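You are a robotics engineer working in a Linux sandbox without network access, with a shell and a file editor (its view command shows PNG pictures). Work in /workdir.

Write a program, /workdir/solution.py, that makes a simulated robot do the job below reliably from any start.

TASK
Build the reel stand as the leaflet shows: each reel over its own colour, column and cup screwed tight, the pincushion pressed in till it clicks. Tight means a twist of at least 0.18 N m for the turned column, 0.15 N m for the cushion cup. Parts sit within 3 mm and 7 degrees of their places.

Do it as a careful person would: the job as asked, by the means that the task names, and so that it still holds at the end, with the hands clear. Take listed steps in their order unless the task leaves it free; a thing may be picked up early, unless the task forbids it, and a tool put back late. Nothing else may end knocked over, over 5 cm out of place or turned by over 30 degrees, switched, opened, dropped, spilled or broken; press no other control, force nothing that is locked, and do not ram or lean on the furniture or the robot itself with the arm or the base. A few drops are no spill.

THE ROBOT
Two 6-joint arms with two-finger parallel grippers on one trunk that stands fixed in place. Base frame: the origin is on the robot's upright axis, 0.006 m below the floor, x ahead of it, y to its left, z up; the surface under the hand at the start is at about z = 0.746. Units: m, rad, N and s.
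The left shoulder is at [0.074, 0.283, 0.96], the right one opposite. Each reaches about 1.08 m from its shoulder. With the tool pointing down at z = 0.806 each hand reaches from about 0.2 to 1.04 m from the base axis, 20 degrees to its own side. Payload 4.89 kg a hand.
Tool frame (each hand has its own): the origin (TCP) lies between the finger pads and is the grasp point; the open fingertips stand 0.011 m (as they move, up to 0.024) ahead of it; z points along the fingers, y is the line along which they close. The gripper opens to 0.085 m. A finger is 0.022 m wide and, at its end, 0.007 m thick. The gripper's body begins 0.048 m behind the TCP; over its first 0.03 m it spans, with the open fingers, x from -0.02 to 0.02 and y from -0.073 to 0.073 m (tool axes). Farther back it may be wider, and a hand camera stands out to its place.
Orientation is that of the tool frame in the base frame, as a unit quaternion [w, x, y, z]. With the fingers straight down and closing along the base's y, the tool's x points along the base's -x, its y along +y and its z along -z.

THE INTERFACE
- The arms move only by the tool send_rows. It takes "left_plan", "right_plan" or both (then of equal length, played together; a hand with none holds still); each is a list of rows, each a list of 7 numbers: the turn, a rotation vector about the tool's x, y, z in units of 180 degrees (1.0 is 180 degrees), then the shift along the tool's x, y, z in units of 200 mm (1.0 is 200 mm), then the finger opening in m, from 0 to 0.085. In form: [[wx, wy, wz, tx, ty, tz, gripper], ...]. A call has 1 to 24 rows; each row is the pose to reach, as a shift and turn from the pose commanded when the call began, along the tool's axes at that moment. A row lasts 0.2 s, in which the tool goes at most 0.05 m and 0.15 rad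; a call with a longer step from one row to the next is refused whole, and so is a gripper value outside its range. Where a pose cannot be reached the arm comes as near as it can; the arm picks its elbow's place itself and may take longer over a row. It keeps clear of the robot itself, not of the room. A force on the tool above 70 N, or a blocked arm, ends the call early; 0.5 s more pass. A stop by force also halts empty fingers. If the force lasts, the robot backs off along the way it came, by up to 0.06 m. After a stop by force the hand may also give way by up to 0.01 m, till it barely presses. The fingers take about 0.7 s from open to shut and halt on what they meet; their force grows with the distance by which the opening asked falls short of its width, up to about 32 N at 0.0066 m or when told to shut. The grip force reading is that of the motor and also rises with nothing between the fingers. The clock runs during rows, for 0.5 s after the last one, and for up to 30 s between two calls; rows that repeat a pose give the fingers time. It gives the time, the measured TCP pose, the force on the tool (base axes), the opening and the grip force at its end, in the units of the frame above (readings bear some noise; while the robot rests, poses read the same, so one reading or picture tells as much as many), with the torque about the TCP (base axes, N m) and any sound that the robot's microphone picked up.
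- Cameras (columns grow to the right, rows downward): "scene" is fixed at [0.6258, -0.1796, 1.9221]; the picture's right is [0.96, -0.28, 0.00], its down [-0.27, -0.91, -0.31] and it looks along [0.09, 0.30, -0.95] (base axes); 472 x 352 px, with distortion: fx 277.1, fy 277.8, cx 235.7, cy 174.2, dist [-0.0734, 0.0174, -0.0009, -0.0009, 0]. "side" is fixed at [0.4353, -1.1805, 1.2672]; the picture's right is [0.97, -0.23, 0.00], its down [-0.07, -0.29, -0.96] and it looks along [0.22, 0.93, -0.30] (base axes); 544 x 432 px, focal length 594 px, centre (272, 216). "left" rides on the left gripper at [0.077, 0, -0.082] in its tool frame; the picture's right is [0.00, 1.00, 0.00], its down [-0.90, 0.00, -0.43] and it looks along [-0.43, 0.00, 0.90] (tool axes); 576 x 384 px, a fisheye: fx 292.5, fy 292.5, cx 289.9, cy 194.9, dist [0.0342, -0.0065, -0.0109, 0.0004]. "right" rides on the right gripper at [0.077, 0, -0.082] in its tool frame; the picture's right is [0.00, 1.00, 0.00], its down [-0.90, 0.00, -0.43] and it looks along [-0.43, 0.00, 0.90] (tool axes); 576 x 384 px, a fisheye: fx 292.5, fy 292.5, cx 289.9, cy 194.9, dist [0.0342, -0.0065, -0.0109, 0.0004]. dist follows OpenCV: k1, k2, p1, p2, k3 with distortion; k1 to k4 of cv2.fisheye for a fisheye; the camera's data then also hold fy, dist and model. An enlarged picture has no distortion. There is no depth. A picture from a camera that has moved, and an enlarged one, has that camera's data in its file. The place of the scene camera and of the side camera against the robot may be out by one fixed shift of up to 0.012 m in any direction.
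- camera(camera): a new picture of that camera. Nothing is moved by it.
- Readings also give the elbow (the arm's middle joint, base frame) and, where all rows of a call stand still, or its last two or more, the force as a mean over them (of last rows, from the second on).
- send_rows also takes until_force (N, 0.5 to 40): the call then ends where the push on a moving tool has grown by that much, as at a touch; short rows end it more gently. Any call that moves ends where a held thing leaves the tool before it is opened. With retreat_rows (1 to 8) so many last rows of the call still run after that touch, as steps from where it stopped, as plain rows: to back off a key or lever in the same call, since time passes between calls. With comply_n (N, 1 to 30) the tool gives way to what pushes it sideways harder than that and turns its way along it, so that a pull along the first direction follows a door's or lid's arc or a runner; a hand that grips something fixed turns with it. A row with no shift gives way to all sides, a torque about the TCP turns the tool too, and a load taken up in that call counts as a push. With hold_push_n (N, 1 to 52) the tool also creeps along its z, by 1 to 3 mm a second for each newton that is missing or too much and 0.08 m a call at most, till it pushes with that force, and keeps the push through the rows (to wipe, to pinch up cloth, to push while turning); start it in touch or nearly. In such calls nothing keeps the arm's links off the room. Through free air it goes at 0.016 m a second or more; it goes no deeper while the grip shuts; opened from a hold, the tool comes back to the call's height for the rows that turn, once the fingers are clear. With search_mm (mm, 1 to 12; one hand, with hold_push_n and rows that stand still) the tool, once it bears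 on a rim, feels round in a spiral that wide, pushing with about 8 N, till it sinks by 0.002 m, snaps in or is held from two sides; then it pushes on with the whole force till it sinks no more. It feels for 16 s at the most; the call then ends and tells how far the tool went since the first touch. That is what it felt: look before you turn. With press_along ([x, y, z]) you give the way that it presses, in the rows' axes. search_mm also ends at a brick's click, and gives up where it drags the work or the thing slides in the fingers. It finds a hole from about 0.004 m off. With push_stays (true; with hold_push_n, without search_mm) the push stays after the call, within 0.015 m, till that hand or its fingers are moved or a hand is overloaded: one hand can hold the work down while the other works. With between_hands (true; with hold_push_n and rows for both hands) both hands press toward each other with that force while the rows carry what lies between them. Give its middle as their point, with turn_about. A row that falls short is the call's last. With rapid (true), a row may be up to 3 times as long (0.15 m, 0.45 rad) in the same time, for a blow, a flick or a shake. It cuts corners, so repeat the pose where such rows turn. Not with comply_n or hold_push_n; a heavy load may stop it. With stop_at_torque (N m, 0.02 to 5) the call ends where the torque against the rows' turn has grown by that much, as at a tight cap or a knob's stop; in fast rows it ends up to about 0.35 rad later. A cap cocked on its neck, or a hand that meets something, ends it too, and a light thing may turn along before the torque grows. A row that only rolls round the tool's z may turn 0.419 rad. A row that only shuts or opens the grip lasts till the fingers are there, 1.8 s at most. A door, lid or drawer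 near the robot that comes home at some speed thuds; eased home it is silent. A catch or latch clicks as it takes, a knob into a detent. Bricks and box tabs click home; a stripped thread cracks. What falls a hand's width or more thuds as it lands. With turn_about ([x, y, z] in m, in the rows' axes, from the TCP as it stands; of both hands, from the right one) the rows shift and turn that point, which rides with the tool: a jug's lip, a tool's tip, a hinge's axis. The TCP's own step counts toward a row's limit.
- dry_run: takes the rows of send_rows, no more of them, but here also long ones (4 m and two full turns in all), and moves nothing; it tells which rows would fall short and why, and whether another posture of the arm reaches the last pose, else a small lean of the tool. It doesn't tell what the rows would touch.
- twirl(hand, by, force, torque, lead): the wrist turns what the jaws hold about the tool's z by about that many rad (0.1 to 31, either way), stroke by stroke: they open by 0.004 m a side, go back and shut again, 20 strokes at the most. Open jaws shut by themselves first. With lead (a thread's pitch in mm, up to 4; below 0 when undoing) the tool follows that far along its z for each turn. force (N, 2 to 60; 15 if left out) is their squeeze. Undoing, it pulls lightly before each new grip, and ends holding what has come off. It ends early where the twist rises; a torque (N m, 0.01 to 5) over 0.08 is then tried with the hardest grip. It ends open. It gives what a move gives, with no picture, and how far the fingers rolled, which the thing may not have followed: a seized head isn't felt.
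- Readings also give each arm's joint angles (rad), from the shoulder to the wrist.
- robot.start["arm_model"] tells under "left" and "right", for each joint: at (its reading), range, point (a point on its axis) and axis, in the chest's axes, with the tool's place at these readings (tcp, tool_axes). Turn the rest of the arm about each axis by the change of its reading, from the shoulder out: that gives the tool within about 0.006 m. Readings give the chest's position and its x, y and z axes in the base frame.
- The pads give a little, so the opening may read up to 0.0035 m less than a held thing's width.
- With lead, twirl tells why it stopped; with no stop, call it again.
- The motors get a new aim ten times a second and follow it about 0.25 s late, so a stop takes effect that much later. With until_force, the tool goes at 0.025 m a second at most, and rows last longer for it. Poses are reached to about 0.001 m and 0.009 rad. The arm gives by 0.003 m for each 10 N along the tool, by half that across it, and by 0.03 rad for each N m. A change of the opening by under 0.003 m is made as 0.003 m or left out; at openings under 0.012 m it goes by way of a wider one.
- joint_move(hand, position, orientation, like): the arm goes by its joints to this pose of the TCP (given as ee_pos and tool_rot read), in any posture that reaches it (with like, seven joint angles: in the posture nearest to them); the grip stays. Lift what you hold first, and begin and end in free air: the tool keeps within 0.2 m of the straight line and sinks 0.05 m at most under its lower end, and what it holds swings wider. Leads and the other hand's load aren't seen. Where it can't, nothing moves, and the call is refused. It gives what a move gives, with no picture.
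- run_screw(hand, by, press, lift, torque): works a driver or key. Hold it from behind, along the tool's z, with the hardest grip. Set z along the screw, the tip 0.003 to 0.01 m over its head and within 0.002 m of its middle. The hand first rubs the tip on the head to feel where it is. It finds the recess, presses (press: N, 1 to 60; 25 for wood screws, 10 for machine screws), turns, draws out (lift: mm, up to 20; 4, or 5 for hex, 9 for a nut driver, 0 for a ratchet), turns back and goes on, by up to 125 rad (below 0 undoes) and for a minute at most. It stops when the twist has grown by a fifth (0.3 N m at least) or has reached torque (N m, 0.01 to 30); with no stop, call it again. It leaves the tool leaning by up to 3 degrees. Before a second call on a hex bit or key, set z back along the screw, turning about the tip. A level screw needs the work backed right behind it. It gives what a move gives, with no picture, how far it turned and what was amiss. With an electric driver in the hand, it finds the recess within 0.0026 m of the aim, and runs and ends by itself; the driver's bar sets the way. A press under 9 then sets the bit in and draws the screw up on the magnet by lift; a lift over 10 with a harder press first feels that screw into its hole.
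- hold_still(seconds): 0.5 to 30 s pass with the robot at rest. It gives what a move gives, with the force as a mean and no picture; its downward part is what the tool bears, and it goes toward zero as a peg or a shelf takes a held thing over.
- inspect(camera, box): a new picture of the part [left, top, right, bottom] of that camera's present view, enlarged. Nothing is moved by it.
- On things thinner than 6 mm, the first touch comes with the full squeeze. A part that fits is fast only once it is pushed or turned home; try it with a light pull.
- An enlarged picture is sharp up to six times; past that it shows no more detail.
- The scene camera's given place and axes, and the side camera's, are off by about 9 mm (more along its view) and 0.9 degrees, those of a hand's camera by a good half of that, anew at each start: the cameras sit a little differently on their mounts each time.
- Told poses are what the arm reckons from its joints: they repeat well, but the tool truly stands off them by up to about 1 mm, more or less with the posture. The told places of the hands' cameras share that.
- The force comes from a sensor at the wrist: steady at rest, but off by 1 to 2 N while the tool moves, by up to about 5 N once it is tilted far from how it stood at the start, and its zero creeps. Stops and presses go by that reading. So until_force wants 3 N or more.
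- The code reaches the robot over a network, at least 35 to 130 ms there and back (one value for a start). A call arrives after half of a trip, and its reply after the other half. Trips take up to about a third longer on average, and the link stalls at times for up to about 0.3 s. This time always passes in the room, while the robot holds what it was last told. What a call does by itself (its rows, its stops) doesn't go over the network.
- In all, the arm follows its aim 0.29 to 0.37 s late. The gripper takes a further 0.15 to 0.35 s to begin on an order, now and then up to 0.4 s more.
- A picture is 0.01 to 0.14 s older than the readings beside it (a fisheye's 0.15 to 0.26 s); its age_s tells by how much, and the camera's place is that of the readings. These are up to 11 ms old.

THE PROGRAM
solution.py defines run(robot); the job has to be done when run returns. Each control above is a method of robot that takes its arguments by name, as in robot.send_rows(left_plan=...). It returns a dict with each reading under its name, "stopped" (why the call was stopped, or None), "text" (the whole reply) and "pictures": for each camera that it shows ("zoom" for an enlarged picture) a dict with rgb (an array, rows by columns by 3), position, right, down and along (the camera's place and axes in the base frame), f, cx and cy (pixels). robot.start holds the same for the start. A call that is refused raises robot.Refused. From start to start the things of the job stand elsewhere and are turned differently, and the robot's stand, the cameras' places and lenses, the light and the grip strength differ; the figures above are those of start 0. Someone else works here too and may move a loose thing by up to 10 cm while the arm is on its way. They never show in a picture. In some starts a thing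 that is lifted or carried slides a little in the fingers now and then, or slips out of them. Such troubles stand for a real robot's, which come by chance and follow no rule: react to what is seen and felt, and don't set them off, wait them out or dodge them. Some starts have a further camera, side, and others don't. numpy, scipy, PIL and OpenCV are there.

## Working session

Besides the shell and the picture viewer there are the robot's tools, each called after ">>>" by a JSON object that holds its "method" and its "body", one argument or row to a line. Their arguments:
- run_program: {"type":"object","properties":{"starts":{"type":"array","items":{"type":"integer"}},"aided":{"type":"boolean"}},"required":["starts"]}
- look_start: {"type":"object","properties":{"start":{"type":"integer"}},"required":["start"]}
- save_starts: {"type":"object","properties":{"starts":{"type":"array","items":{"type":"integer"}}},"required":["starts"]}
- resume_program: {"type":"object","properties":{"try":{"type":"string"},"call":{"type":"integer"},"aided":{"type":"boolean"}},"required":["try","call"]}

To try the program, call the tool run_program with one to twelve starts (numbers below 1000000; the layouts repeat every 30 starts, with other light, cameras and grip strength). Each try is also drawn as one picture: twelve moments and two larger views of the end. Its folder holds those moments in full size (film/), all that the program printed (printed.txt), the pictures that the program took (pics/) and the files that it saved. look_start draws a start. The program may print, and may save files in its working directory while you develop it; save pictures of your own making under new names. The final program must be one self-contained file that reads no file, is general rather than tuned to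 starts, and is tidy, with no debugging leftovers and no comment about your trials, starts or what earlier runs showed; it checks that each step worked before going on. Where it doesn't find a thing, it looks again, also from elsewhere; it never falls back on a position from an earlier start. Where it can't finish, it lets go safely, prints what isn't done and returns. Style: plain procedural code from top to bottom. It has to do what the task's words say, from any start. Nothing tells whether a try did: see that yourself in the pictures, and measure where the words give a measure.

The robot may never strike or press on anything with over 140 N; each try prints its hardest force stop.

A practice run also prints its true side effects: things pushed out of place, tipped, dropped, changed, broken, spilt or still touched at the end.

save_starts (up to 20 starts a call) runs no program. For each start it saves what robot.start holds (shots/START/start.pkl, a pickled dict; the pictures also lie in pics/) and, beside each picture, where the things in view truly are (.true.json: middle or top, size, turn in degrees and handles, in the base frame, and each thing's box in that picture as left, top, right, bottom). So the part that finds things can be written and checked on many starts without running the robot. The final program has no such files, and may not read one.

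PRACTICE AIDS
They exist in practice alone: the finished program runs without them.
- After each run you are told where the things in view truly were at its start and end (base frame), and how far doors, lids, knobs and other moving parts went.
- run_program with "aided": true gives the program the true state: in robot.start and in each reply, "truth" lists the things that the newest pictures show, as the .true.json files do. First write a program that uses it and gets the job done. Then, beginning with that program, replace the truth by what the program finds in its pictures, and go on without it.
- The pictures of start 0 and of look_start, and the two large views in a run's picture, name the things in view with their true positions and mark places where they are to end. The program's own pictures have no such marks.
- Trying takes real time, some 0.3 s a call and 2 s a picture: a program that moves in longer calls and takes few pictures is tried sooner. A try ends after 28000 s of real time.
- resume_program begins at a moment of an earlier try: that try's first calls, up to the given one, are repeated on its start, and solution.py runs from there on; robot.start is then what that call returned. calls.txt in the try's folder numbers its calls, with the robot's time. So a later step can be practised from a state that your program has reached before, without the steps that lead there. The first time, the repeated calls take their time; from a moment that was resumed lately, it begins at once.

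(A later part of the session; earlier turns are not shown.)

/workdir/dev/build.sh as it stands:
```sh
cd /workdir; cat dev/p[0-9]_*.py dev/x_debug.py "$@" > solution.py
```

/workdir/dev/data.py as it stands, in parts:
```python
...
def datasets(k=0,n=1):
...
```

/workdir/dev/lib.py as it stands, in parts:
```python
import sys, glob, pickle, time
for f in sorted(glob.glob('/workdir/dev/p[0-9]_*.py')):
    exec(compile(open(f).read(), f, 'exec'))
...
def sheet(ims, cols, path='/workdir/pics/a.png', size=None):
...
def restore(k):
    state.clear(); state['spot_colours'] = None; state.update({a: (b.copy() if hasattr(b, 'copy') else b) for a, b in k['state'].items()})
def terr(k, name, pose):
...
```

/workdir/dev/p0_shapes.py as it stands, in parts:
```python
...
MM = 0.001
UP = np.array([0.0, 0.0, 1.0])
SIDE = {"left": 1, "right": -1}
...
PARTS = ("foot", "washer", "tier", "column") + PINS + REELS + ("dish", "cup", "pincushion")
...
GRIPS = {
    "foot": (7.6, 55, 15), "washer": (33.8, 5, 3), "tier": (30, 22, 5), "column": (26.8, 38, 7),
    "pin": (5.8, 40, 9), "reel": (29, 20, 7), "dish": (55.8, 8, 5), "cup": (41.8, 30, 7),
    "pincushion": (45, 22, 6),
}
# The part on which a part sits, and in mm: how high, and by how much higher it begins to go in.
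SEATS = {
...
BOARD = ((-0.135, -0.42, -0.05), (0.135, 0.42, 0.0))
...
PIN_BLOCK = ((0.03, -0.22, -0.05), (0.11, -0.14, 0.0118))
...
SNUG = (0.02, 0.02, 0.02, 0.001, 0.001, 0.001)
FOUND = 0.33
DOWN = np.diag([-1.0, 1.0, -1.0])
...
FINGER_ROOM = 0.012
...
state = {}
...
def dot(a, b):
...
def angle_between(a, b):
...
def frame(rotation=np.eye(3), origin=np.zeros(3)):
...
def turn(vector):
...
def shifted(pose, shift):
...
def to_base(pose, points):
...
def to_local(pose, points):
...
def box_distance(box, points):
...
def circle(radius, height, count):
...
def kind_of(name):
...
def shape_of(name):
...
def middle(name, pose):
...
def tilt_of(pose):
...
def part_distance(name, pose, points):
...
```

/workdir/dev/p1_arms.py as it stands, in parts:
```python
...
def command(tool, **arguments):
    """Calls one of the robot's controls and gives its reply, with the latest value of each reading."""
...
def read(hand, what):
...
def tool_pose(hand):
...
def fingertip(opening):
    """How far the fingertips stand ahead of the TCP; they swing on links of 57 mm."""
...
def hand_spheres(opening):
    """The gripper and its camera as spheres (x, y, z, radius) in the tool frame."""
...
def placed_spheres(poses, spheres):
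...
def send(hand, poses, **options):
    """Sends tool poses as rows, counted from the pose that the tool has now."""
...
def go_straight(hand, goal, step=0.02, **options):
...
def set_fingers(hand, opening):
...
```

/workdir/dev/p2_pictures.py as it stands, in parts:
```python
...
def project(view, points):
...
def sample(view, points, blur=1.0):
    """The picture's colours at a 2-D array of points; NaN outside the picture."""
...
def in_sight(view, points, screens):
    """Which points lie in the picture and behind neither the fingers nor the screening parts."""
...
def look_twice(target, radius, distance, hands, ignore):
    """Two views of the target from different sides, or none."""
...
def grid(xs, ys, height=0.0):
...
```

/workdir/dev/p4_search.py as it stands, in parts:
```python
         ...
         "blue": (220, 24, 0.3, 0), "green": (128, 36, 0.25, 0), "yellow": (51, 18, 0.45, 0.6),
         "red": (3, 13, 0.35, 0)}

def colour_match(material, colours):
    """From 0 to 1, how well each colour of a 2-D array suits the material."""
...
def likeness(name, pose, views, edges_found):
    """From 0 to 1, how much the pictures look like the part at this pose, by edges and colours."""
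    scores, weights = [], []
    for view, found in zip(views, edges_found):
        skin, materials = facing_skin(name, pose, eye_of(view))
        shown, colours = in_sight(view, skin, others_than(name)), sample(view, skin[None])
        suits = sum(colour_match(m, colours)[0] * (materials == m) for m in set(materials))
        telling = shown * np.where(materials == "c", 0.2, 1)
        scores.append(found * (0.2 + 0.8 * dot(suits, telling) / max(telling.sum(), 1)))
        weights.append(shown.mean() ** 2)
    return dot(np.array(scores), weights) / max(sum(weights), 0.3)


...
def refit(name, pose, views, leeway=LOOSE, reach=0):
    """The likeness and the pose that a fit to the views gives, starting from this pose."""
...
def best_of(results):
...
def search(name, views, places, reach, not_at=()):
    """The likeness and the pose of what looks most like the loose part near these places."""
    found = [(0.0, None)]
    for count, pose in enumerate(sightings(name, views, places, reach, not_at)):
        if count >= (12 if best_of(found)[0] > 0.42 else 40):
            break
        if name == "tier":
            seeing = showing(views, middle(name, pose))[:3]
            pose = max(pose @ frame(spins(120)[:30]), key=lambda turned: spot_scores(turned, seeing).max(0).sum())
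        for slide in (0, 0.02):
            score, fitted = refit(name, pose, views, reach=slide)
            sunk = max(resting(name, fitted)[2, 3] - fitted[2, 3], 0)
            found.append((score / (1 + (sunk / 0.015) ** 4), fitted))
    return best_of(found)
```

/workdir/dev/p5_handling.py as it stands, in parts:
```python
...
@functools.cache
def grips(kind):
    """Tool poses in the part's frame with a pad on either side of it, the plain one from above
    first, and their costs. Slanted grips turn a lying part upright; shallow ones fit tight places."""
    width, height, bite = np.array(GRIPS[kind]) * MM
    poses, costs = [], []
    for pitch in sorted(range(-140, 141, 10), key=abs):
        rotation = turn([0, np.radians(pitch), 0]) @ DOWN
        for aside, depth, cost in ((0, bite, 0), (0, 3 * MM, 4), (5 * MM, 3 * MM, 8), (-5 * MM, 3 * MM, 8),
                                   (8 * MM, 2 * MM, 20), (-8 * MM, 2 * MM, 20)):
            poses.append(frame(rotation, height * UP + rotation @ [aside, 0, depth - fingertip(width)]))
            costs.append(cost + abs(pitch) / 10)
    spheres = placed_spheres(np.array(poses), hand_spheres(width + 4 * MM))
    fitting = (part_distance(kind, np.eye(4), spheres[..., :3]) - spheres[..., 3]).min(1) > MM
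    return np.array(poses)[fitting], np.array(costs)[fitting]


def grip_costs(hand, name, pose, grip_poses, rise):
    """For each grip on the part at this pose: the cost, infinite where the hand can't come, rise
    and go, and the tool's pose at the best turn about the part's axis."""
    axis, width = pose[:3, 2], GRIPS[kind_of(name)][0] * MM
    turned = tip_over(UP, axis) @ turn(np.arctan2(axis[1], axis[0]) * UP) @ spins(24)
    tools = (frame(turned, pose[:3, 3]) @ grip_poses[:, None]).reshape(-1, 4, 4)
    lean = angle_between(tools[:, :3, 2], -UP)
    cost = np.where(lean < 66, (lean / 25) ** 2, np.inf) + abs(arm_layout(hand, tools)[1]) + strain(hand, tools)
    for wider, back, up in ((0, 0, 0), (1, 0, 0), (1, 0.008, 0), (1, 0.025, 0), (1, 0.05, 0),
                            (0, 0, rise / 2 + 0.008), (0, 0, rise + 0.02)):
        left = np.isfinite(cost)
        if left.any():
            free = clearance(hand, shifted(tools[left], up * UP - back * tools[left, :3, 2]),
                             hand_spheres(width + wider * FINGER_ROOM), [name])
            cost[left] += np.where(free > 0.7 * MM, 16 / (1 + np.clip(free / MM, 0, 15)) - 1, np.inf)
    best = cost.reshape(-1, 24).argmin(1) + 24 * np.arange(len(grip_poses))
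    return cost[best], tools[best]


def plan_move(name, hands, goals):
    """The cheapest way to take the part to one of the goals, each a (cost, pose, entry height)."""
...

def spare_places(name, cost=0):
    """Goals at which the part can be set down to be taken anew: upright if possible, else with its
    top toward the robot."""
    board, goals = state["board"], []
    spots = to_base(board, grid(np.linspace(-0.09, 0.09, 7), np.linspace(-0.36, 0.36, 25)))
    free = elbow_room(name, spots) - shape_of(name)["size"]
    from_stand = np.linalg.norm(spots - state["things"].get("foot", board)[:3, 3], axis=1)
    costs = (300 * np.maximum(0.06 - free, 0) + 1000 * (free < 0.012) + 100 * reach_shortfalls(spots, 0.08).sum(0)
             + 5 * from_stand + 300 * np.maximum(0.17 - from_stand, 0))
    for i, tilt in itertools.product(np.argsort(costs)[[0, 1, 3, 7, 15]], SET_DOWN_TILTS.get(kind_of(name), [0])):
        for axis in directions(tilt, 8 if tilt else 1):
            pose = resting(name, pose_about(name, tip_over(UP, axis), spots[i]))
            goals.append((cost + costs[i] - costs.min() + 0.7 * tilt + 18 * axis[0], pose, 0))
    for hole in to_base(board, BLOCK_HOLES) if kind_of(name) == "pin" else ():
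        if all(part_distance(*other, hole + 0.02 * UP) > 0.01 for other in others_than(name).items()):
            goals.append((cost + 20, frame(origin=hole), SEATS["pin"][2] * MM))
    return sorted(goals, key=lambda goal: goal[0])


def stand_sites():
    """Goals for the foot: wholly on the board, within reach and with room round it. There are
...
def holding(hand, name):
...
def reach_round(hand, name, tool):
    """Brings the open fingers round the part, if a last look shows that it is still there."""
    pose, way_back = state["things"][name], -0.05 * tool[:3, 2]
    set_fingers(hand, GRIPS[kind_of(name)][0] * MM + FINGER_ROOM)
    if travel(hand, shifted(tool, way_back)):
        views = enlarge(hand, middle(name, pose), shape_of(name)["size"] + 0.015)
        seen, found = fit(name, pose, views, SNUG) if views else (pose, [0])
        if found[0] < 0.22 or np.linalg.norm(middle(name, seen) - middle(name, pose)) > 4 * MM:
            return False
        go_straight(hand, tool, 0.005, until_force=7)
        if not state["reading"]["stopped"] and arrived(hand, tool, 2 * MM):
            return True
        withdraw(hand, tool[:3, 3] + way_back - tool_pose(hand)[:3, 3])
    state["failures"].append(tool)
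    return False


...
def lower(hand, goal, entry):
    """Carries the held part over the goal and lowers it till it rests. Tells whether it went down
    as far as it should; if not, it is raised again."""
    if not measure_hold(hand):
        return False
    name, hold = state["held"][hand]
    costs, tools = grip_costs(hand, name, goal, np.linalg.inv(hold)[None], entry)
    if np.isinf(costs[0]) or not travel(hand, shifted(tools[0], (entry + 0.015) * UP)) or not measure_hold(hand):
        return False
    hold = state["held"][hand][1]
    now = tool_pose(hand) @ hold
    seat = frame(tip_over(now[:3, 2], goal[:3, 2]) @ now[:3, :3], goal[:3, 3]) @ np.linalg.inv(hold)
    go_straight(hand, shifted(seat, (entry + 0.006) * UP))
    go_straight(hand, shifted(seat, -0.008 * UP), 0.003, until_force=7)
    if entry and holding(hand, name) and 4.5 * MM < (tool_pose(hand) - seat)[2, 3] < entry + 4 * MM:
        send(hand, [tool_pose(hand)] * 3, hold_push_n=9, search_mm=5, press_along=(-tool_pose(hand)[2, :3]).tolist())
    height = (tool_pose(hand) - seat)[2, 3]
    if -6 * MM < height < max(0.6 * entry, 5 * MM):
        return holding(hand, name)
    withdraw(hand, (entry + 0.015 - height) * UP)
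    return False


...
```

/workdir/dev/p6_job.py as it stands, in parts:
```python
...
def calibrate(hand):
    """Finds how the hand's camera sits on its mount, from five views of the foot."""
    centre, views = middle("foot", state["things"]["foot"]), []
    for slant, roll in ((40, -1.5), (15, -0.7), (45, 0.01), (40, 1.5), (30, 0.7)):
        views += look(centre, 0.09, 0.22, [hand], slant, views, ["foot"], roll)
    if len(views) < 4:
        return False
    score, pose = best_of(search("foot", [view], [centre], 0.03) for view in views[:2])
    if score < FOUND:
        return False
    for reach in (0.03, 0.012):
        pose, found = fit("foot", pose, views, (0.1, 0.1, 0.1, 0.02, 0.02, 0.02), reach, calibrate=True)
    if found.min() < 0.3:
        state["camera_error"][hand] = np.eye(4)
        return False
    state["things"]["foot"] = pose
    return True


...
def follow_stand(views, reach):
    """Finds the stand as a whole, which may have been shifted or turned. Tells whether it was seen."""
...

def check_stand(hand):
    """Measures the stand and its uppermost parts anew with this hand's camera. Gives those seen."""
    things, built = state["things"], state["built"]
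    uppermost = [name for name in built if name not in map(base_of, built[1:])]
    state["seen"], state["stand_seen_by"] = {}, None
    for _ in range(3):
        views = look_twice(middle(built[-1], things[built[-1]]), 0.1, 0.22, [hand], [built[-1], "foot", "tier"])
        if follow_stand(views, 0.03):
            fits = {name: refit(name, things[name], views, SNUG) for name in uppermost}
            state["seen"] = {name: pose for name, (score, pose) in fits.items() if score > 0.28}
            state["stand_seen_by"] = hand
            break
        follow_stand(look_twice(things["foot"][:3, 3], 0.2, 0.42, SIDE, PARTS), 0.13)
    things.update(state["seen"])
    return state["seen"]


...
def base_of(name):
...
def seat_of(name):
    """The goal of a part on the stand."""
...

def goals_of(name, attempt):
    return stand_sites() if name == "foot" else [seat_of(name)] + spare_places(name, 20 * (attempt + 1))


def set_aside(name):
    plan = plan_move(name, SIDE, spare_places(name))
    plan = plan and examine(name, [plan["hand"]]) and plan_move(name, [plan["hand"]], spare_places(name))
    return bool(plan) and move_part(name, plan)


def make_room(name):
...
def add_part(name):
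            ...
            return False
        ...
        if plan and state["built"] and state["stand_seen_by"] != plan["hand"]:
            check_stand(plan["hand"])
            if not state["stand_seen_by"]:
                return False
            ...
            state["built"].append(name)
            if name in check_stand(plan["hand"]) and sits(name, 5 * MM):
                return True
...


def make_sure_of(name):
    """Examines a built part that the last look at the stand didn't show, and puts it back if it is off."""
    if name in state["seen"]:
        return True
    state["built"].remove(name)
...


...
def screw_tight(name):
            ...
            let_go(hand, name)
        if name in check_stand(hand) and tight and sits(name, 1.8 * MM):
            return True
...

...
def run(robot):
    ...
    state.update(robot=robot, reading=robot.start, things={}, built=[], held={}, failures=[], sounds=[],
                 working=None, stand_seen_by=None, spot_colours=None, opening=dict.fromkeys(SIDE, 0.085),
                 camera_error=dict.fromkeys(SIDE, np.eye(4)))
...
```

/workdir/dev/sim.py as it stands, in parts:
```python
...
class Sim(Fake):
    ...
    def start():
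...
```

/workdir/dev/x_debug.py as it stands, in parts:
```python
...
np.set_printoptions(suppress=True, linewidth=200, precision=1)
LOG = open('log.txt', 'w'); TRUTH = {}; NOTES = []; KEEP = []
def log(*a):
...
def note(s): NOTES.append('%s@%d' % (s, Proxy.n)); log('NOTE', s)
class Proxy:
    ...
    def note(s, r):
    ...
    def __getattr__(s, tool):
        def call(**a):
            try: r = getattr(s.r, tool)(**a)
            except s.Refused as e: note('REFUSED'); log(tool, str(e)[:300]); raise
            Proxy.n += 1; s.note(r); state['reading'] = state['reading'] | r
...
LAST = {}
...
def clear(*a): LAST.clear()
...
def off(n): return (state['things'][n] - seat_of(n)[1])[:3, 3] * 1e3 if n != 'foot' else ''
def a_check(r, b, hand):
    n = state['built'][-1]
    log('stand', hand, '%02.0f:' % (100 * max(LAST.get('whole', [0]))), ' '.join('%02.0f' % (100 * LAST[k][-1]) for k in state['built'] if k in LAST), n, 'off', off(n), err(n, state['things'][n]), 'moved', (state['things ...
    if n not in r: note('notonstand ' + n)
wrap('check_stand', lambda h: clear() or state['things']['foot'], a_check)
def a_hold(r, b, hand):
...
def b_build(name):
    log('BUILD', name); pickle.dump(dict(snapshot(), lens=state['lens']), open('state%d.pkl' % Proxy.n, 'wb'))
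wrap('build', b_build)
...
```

View /workdir/pics/a.png

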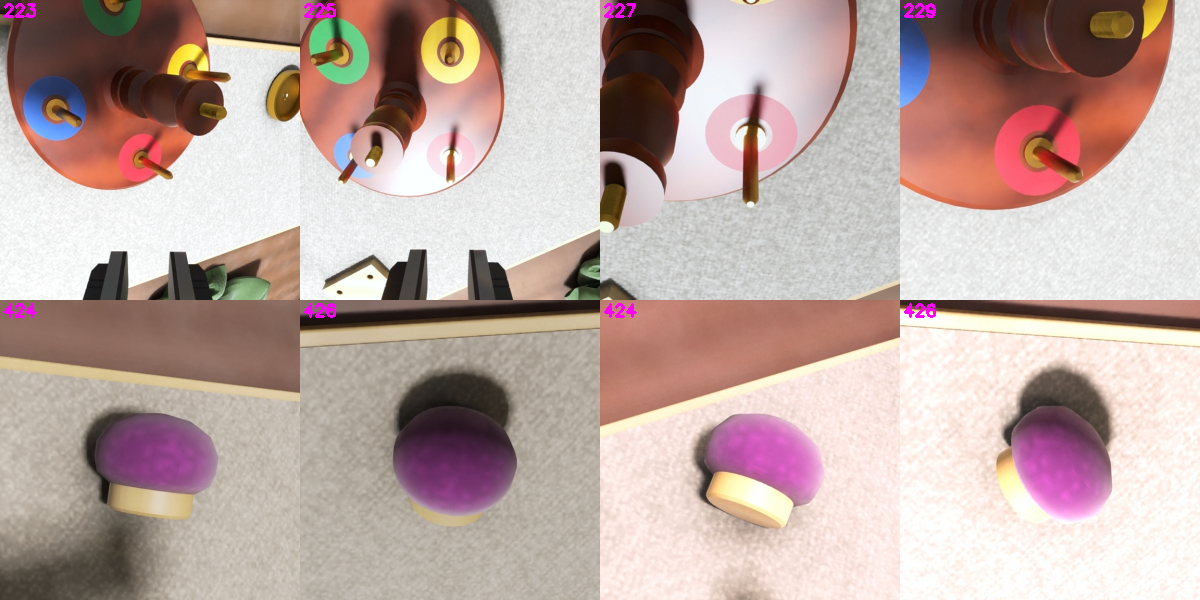

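```bash
cd /workdir && cat > dev/ed.py <<'E'
import glob
def sub(old, new, count=1):
    hits=[f for f in sorted(glob.glob('/workdir/dev/p[0-9]_*.py'))+['/workdir/dev/x_debug.py'] if old in open(f).read()]
    assert len(hits)==1, (hits, old[:60])
    s=open(hits[0]).read(); assert s.count(old)==count, (s.count(old), old[:60])
    open(hits[0],'w').write(s.replace(old,new))
def func(name, new):
    import re
    for f in sorted(glob.glob('/workdir/dev/p[0-9]_*.py')):
        s=open(f).read(); m=re.search(r'^def %s\(.*?(?=\n\n\n|\n*\Z)'%name, s, re.S|re.M)
        if m: open(f,'w').write(s[:m.start()]+new.strip('\n')+s[m.end():]); return
    raise KeyError(name)
E
python3 - <<'E'
exec(open('/workdir/dev/ed.py').read())
sub('''# The part on which a part sits''','''SPARE_GRIP_HEIGHTS = {"column": (3, 65), "reel": (33,)}
# The part on which a part sits''')
func('grips','''
def grips(kind):
    """Tool poses in the part's frame with a pad on either side of it, the plain one from above
    first, and their costs. Slanted grips turn a lying part upright; shallow ones fit tight places."""
    width, height, bite = GRIPS[kind]
    holds = [(height, 0, bite, 0), (height, 0, 3, 4), (height, 5, 3, 8), (height, -5, 3, 8),
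             (height, 8, 2, 20), (height, -8, 2, 20)]
    holds += [(spare, 0, 3, 25) for spare in SPARE_GRIP_HEIGHTS.get(kind, ())]
    poses, costs = [], []
    for pitch, (height, aside, depth, cost) in itertools.product(sorted(range(-140, 141, 10), key=abs), holds):
        rotation = turn([0, np.radians(pitch), 0]) @ DOWN
        origin = height * UP + rotation @ [aside, 0, depth - fingertip(width * MM) / MM]
        poses.append(frame(rotation, origin * MM))
        costs.append(cost + abs(pitch) / 10)
    spheres = placed_spheres(np.array(poses), hand_spheres((width + 4) * MM))
    fitting = (part_distance(kind, np.eye(4), spheres[..., :3]) - spheres[..., 3]).min(1) > MM
    return np.array(poses)[fitting], np.array(costs)[fitting]


def pinch_risk(tools, width):
    """From 0 to 1 for each tool pose, how much cloth lies where the fingers would shut."""
    corner = np.array([0.011, width / 2 + 0.004, fingertip(width)])
    gaps = box_distance((-corner, corner), to_base(np.linalg.inv(tools), state["cloth"]))
    return np.tanh(np.exp(-np.maximum(gaps, 0) / (3 * MM)).sum(1) / 15)
''')
sub('''    best = cost.reshape(-1, 24).argmin(1)''','''    left = np.isfinite(cost)
    cost[left] += 150 * pinch_risk(tools[left], width)
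    best = cost.reshape(-1, 24).argmin(1)''')
sub('''def spare_places(''','''def among_clothes(name):
    return to_local(state["board"], middle(name, state["things"][name]))[0] > BOARD[1][0]


def spare_places(''')
sub('''def spare_places(name, cost=0):''','''def spare_places(name, cost=0, near=None):''')
sub('''    for i, tilt in itertools.product(np.argsort(costs)''','''    if near is not None:
        costs += 600 * np.linalg.norm(spots - near, axis=1)
    for i, tilt in itertools.product(np.argsort(costs)''')
func('goals_of','''
def goals_of(name, attempt):
    """Where the part may go next. From among the clothes it is only just lifted onto the board, so
    that a fold caught with it isn't dragged far."""
    if name == "foot":
        return stand_sites()
    if among_clothes(name):
        return spare_places(name, near=middle(name, state["things"][name]))
    return [seat_of(name)] + spare_places(name, 20 * (attempt + 1))
''')
sub('''    pose, way_back = state["things"][name], -0.05 * tool[:3, 2]
    set_fingers(hand, GRIPS[kind_of(name)][0] * MM + FINGER_ROOM)''','''    pose, way_back = state["things"][name], -0.05 * tool[:3, 2]
    set_fingers(hand, GRIPS[kind_of(name)][0] * MM + FINGER_ROOM / (2 if among_clothes(name) else 1))''')
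func('examine','''
def cloth_round(centre, views):
    """Points round a part, toward the far side of the board, at which the views show cloth."""
    steps = np.linspace(-0.06, 0.06, 41)
    points = centre + grid(steps, steps, -0.005)
    shown = np.array([in_sight(view, points, state["things"]) for view in views])
    colours = np.vstack([sample(view, points[None]) for view in views])
    dyed = np.max([colour_match(dye, colours) for dye in ("mustard", "olive", "blue")], axis=0) > 0.7
    local = to_local(state["board"], points) * [1, 1, 0]
    return points[(dyed | ~shown).all(0) & shown.any(0) & (local[:, 0] > 0.05) & (box_distance(PIN_BLOCK, local) > 0)]


def examine(name, hands):
    """Looks closely where a loose part should lie, and tells whether it is there."""
    pose = state["things"][name]
    centre = middle(name, pose)
    views = look_twice(centre, shape_of(name)["size"] + 0.03, 0.22, hands, [name])
    score, pose = best_of([refit(name, pose, views), search(name, views, [centre], 0.025)])
    if score > FOUND:
        state["things"][name] = pose
        state["cloth"] = cloth_round(middle(name, pose), views)
    return score > FOUND
''')
sub('''"red": (3, 13, 0.35, 0)}''','''"red": (3, 13, 0.35, 0), "mustard": (52, 18, 0.6, 0), "olive": (110, 45, 0.3, 0)}''')
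sub('''working=None, stand_seen_by=None, spot_colours=None,''','''working=None, stand_seen_by=None, spot_colours=None, cloth=np.zeros((0, 3)),
                ''')
sub('''found.append((score / (1 + (sunk / 0.015) ** 4), fitted))''','''found.append((score / (1 + (sunk / (0.05 if name == "foot" else 0.015)) ** 4), fitted))''')
sub('''    score, pose = best_of(search("foot", [view], [centre], 0.03) for view in views[:2])
    if score < FOUND:''','''    score, pose = best_of(search("foot", [view], [centre], 0.03) for view in views)
    if score < FOUND:''')
sub('''    if found.min() < 0.3:''','''    if np.median(found) < 0.36 or found.min() < 0.22:''')
sub('''    scores, weights = [], []
''','''    scores, weights, by_colour = [], [], 0.3 if name in state["built"] else 0.8
''')
sub('''found * (0.2 + 0.8 * dot(suits, telling) / max(telling.sum(), 1)))''','''found * (1 - by_colour + by_colour * dot(suits, telling) / max(telling.sum(), 1)))''')
func('check_stand','''
def check_stand(hand, focus):
    """Measures the stand and its uppermost parts anew with this hand's camera. Gives those seen."""
    things, built = state["things"], state["built"]
    state["seen"], state["stand_seen_by"] = [], None
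    for _ in range(3):
        views = look_twice(middle(focus, things[focus]), 0.1, 0.22, [hand], [focus, "foot", "tier"])
        if follow_stand(views, 0.03):
            state["stand_seen_by"] = hand
            break
        follow_stand(look_twice(things["foot"][:3, 3], 0.2, 0.42, SIDE, PARTS), 0.13)
    for name in built[1:] if state["stand_seen_by"] else ():
        if name not in map(base_of, built[1:]):
            seated = frame(things[name][:3, :3], seat_of(name)[1][:3, 3])
            score, pose = best_of(refit(name, guess, views, SNUG) for guess in (things[name], seated))
            if score > FOUND:
                things[name] = pose
                state["seen"].append(name)
    return state["seen"]
''')
sub('''            check_stand(plan["hand"])
''','''            check_stand(plan["hand"], base_of(name))
''')
sub('''if name in check_stand(plan["hand"]) and''','''if name in check_stand(plan["hand"], name) and''')
sub('''if name in check_stand(hand) and tight''','''if name in check_stand(hand, name) and tight''')
sub('''        check_stand(hand)
''','''        check_stand(hand, name)
''')
sub('''    if name in state["seen"]:
''','''    if name in state["seen"] or name in check_stand(state["working"], name):
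''')
sub('''    if entry and holding(hand, name) and 4.5 * MM < (tool_pose(hand) - seat)[2, 3] < entry + 4 * MM:
        send(hand, [tool_pose(hand)] * 3, hold_push_n=9, search_mm=5, press_along=(-tool_pose(hand)[2, :3]).tolist())
''','''    for feeling in ({}, {"search_mm": 5}):
        if entry and holding(hand, name) and 4.5 * MM < (tool_pose(hand) - seat)[2, 3] < entry + 4 * MM:
            send(hand, [tool_pose(hand)] * 8, hold_push_n=9, press_along=(-tool_pose(hand)[2, :3]).tolist(), **feeling)
            if 4.5 * MM < (tool_pose(hand) - seat)[2, 3] < entry - 4 * MM:
                go_straight(hand, shifted(tool_pose(hand), -entry * UP), 0.003, until_force=5)
''')
sub("def a_check(r, b, hand):\n    n = state['built'][-1]","def a_check(r, b, hand, focus):\n    n = state['built'][-1]")
sub("lambda h: clear() or state['things']['foot']","lambda h, f: clear() or state['things']['foot']")
sub("100 * LAST[k][-1])","100 * max(LAST[k][-2:]))")
sub("    if n not in r: note(","    if n not in r and n != 'foot': note(")
sub("    log('BUILD', name);","    log('BUILD', 'real', round(time.time() - T0), name);")
sub("NOTES = []; KEEP = []","NOTES = []; KEEP = []; T0 = time.time()")
E
sed -i "s/state\['spot_colours'\] = None;/state['spot_colours'] = None; state['cloth'] = np.zeros((0, 3));/" dev/lib.py
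cat > /tmp/u2.py <<'E'
exec(open('/workdir/dev/lib.py').read()); exec(open('/workdir/dev/data.py').read())
ims=[]
for D in datasets():
    state.update(things=dict(D['true']),failures=[],working='right',cloth=np.zeros((0,3)))
    for n,p in D['true'].items():
        vs=D['near'][n][:2]
        if len(vs)<2: continue
        state['cloth']=C=cloth_round(middle(n,p),vs)
        if not among_clothes(n):
            if len(C): print('  ',D['id'],n,len(C))
            continue
        t=time.time(); plan=plan_move(n,SIDE,goals_of(n,0)); w=GRIPS[kind_of(n)][0]*MM
        g=np.linalg.inv(plan['start'])@plan['tool']
        print(D['id'],n,len(C),plan['hand'],'pitch %.0f lean %.0f'%(angle_between(g[:3,2],-UP),angle_between(plan['tool'][:3,2],-UP)),'tip',to_base(g,fingertip(w)*UP)*1e3,'risk',pinch_risk(plan['tool'][None],w),'dist %.3f'%np.linalg.norm(middle(n,plan['goal'][1])-middle(n,p)),tilt_of(plan['goal'][1]).round(),'%.1fs'%(time.time()-t))
        for v in vs[:1+(D['id']=='149' and n=='column')]:
            m=v['rgb'].copy()
            for x,y in project(v,C).astype(int): cv2.circle(m,(x,y),2,(255,0,255),-1)
            for s in (1,-1):
                q=to_base(plan['tool'],np.array([(x,s*(w/2+y),fingertip(w)) for x,y in ((-.011,.003),(.011,.003),(.011,.01),(-.011,.01))]))
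                cv2.polylines(m,[project(v,q).astype('i4')],True,(0,255,255),3)
            ims.append(m)
sheet(ims,4,size=300)
E
python3 /tmp/u2.py
```

```text
   120 green reel 9
   120 column 41
   122 first pin 12
   122 second pin 25
122 yellow reel 298 right pitch 60 lean 40 tip [-2.51 -0.69 18.5 ] risk [0.09] dist 0.099 0.0 0.2s
   122 fourth pin 11
   122 blue reel 5
   123 dish 17
   123 second pin 14
   123 yellow reel 24
   123 fourth pin 26
   123 column 108
   125 first pin 2
   125 second pin 23
   125 fourth pin 16
125 blue reel 262 right pitch 60 lean 41 tip [-0.1   0.02 14.17] risk [0.15] dist 0.092 0.0 0.2s
125 column 134 right pitch 110 lean 19 tip [-0.15 -0.84 46.2 ] risk [0.18] dist 0.095 91.0 0.1s
   126 second pin 5
   126 fourth pin 43
   126 column 67
   129 first pin 5
129 red reel 173 right pitch 60 lean 30 tip [-2.56 -0.45 18.5 ] risk [0.] dist 0.097 0.0 0.2s
   129 second pin 10
   129 yellow reel 12
   129 third pin 11
   129 fourth pin 47
129 column 184 left pitch 50 lean 32 tip [-4.13 -3.42 33.5 ] risk [0.01] dist 0.187 0.0 0.3s
   129 cup 1
   133 second pin 22
   133 fourth pin 26
   135 second pin 43
   135 yellow reel 14
   135 fourth pin 20
   135 column 222
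   139 second pin 29
   139 fourth pin 8
   143 second pin 4
   143 fourth pin 3
   143 column 122
   146 second pin 17
   146 fourth pin 41
   146 blue reel 1
   149 second pin 4
   149 fourth pin 51
149 blue reel 318 right pitch 50 lean 40 tip [ 0.86 -0.31 14.24] risk [0.06] dist 0.095 0.0 0.6s
149 column 413 left pitch 90 lean 10 tip [ 0.53 -2.95  3.  ] risk [0.01] dist 0.080 91.0 0.3s
```

View /workdir/pics/a.png

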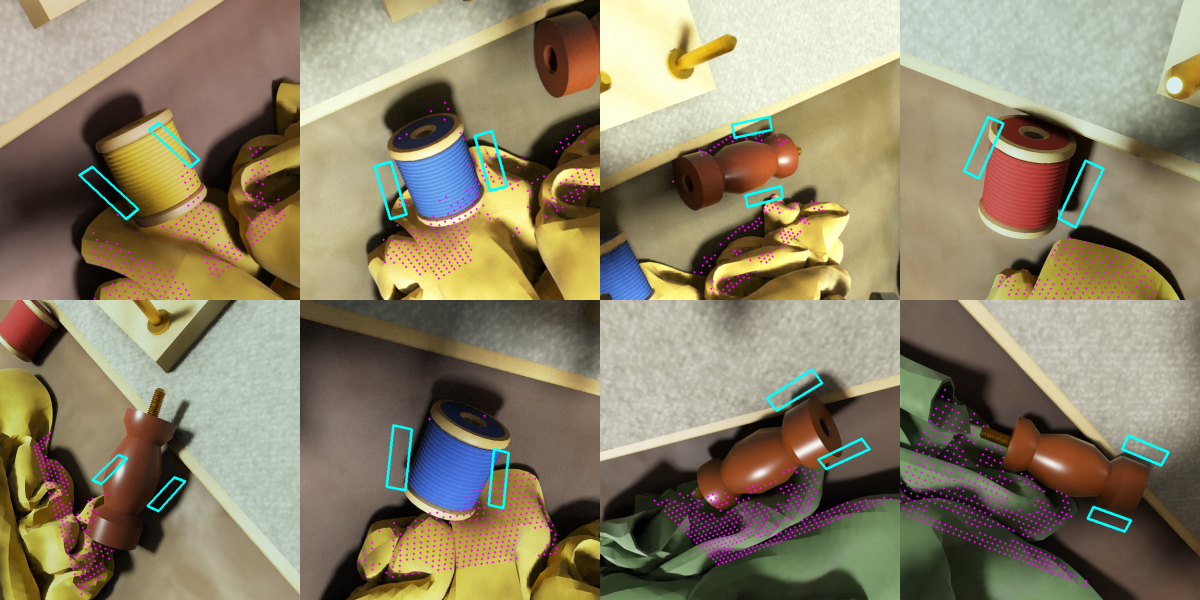

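```bash
cd /workdir && python3 - <<'E'
exec(open('/workdir/dev/ed.py').read())
func('cloth_round','''
def cloth_round(name, views):
    """Points round a part that lies among the clothes at which the views show cloth."""
    steps = np.linspace(-0.06, 0.06, 41)
    points = middle(name, state["things"][name]) + grid(steps, steps, -0.005)
    shown = np.array([in_sight(view, points, state["things"]) for view in views])
    colours = np.vstack([sample(view, points[None]) for view in views])
    dyed = np.max([colour_match(dye, colours) for dye in ("mustard", "olive", "blue")], axis=0) > 0.6
    return points[(dyed | ~shown).all(0) & shown.any(0) & among_clothes(name)]
''')
sub('cloth_round(middle(name, pose), views)','cloth_round(name, views)')
sub('''[tool_pose(hand)] * 8, hold_push_n=9, press_along=(-tool_pose(hand)[2, :3]).tolist(), **feeling)
            if 4.5 * MM < (tool_pose(hand) - seat)[2, 3] < entry - 4 * MM:
                go_straight(hand, shifted(tool_pose(hand), -entry * UP), 0.003, until_force=5)
''','''[tool_pose(hand)] * 18, hold_push_n=9, press_along=(-tool_pose(hand)[2, :3]).tolist(), **feeling)
''')
E
cat > dev/x_drop.py <<'E'

# practice only: let go of each part once in mid carry
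DROPPED = set(); _follow = follow; RNG = None
def follow(hand, path, step=0.045, **options):
    global RNG
    if hand in state['held'] and len(path) > 30 and state['held'][hand][0] not in DROPPED:
        name = state['held'][hand][0]; DROPPED.add(name)
        RNG = RNG or np.random.default_rng(int(abs(state['board'][:3, 3]).sum() * 200))
        if RNG.random() < DROP_CHANCE.get(kind_of(name), 0):
            k = RNG.integers(8, 48); _follow(hand, path[:k], step)
            command('send_rows', **{hand + '_plan': [[0, 0, 0, 0, 0, 0, GRIPS[kind_of(name)][0] * MM + 0.008]] * 5})
            command('send_rows', **{hand + '_plan': [[0, 0, 0, 0, 0, 0, 0]] * 5})
            note('DROP %s' % name); log('dropped at', (tool_pose(hand)[:3, 3] - state['board'][2, 3] * UP) * 1e3, k)
            return 'dropped'
    return _follow(hand, path, step, **options)
DROP_CHANCE = dict(foot=.3, washer=.6, tier=.5, column=.6, pin=.4, reel=.3, dish=.7, cup=.7, pincushion=.7)
E
grep -n "cloth\|spot_colours\|state.update" dev/sim.py dev/fake.py | head; bash dev/build.sh; python3 -c "import solution"
```

```text
dev/sim.py:6:    b=frame(R,np.mean([p['centre'] for p in pins],0)-R@[.07,-.18,.029]); state.update(board=b,built=[],things={})
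dev/sim.py:32:    state.update(board=B,things=dict(W)); survey(); return True
dev/sim.py:66:    state['spot_colours']=ORD; return _run(n)
```

```bash
cd /workdir && python3 - <<'E'
exec(open('/workdir/dev/ed.py').read())
sub("""        def call(**a):
""","""        def call(**a):
            if time.time() - T0 > LIMIT: raise RuntimeError('watchdog')
""")
sub("T0 = time.time()","T0 = time.time(); LIMIT = 3300")
E
bash dev/build.sh; python3 -c "import solution"
```

```text
(no output)
```

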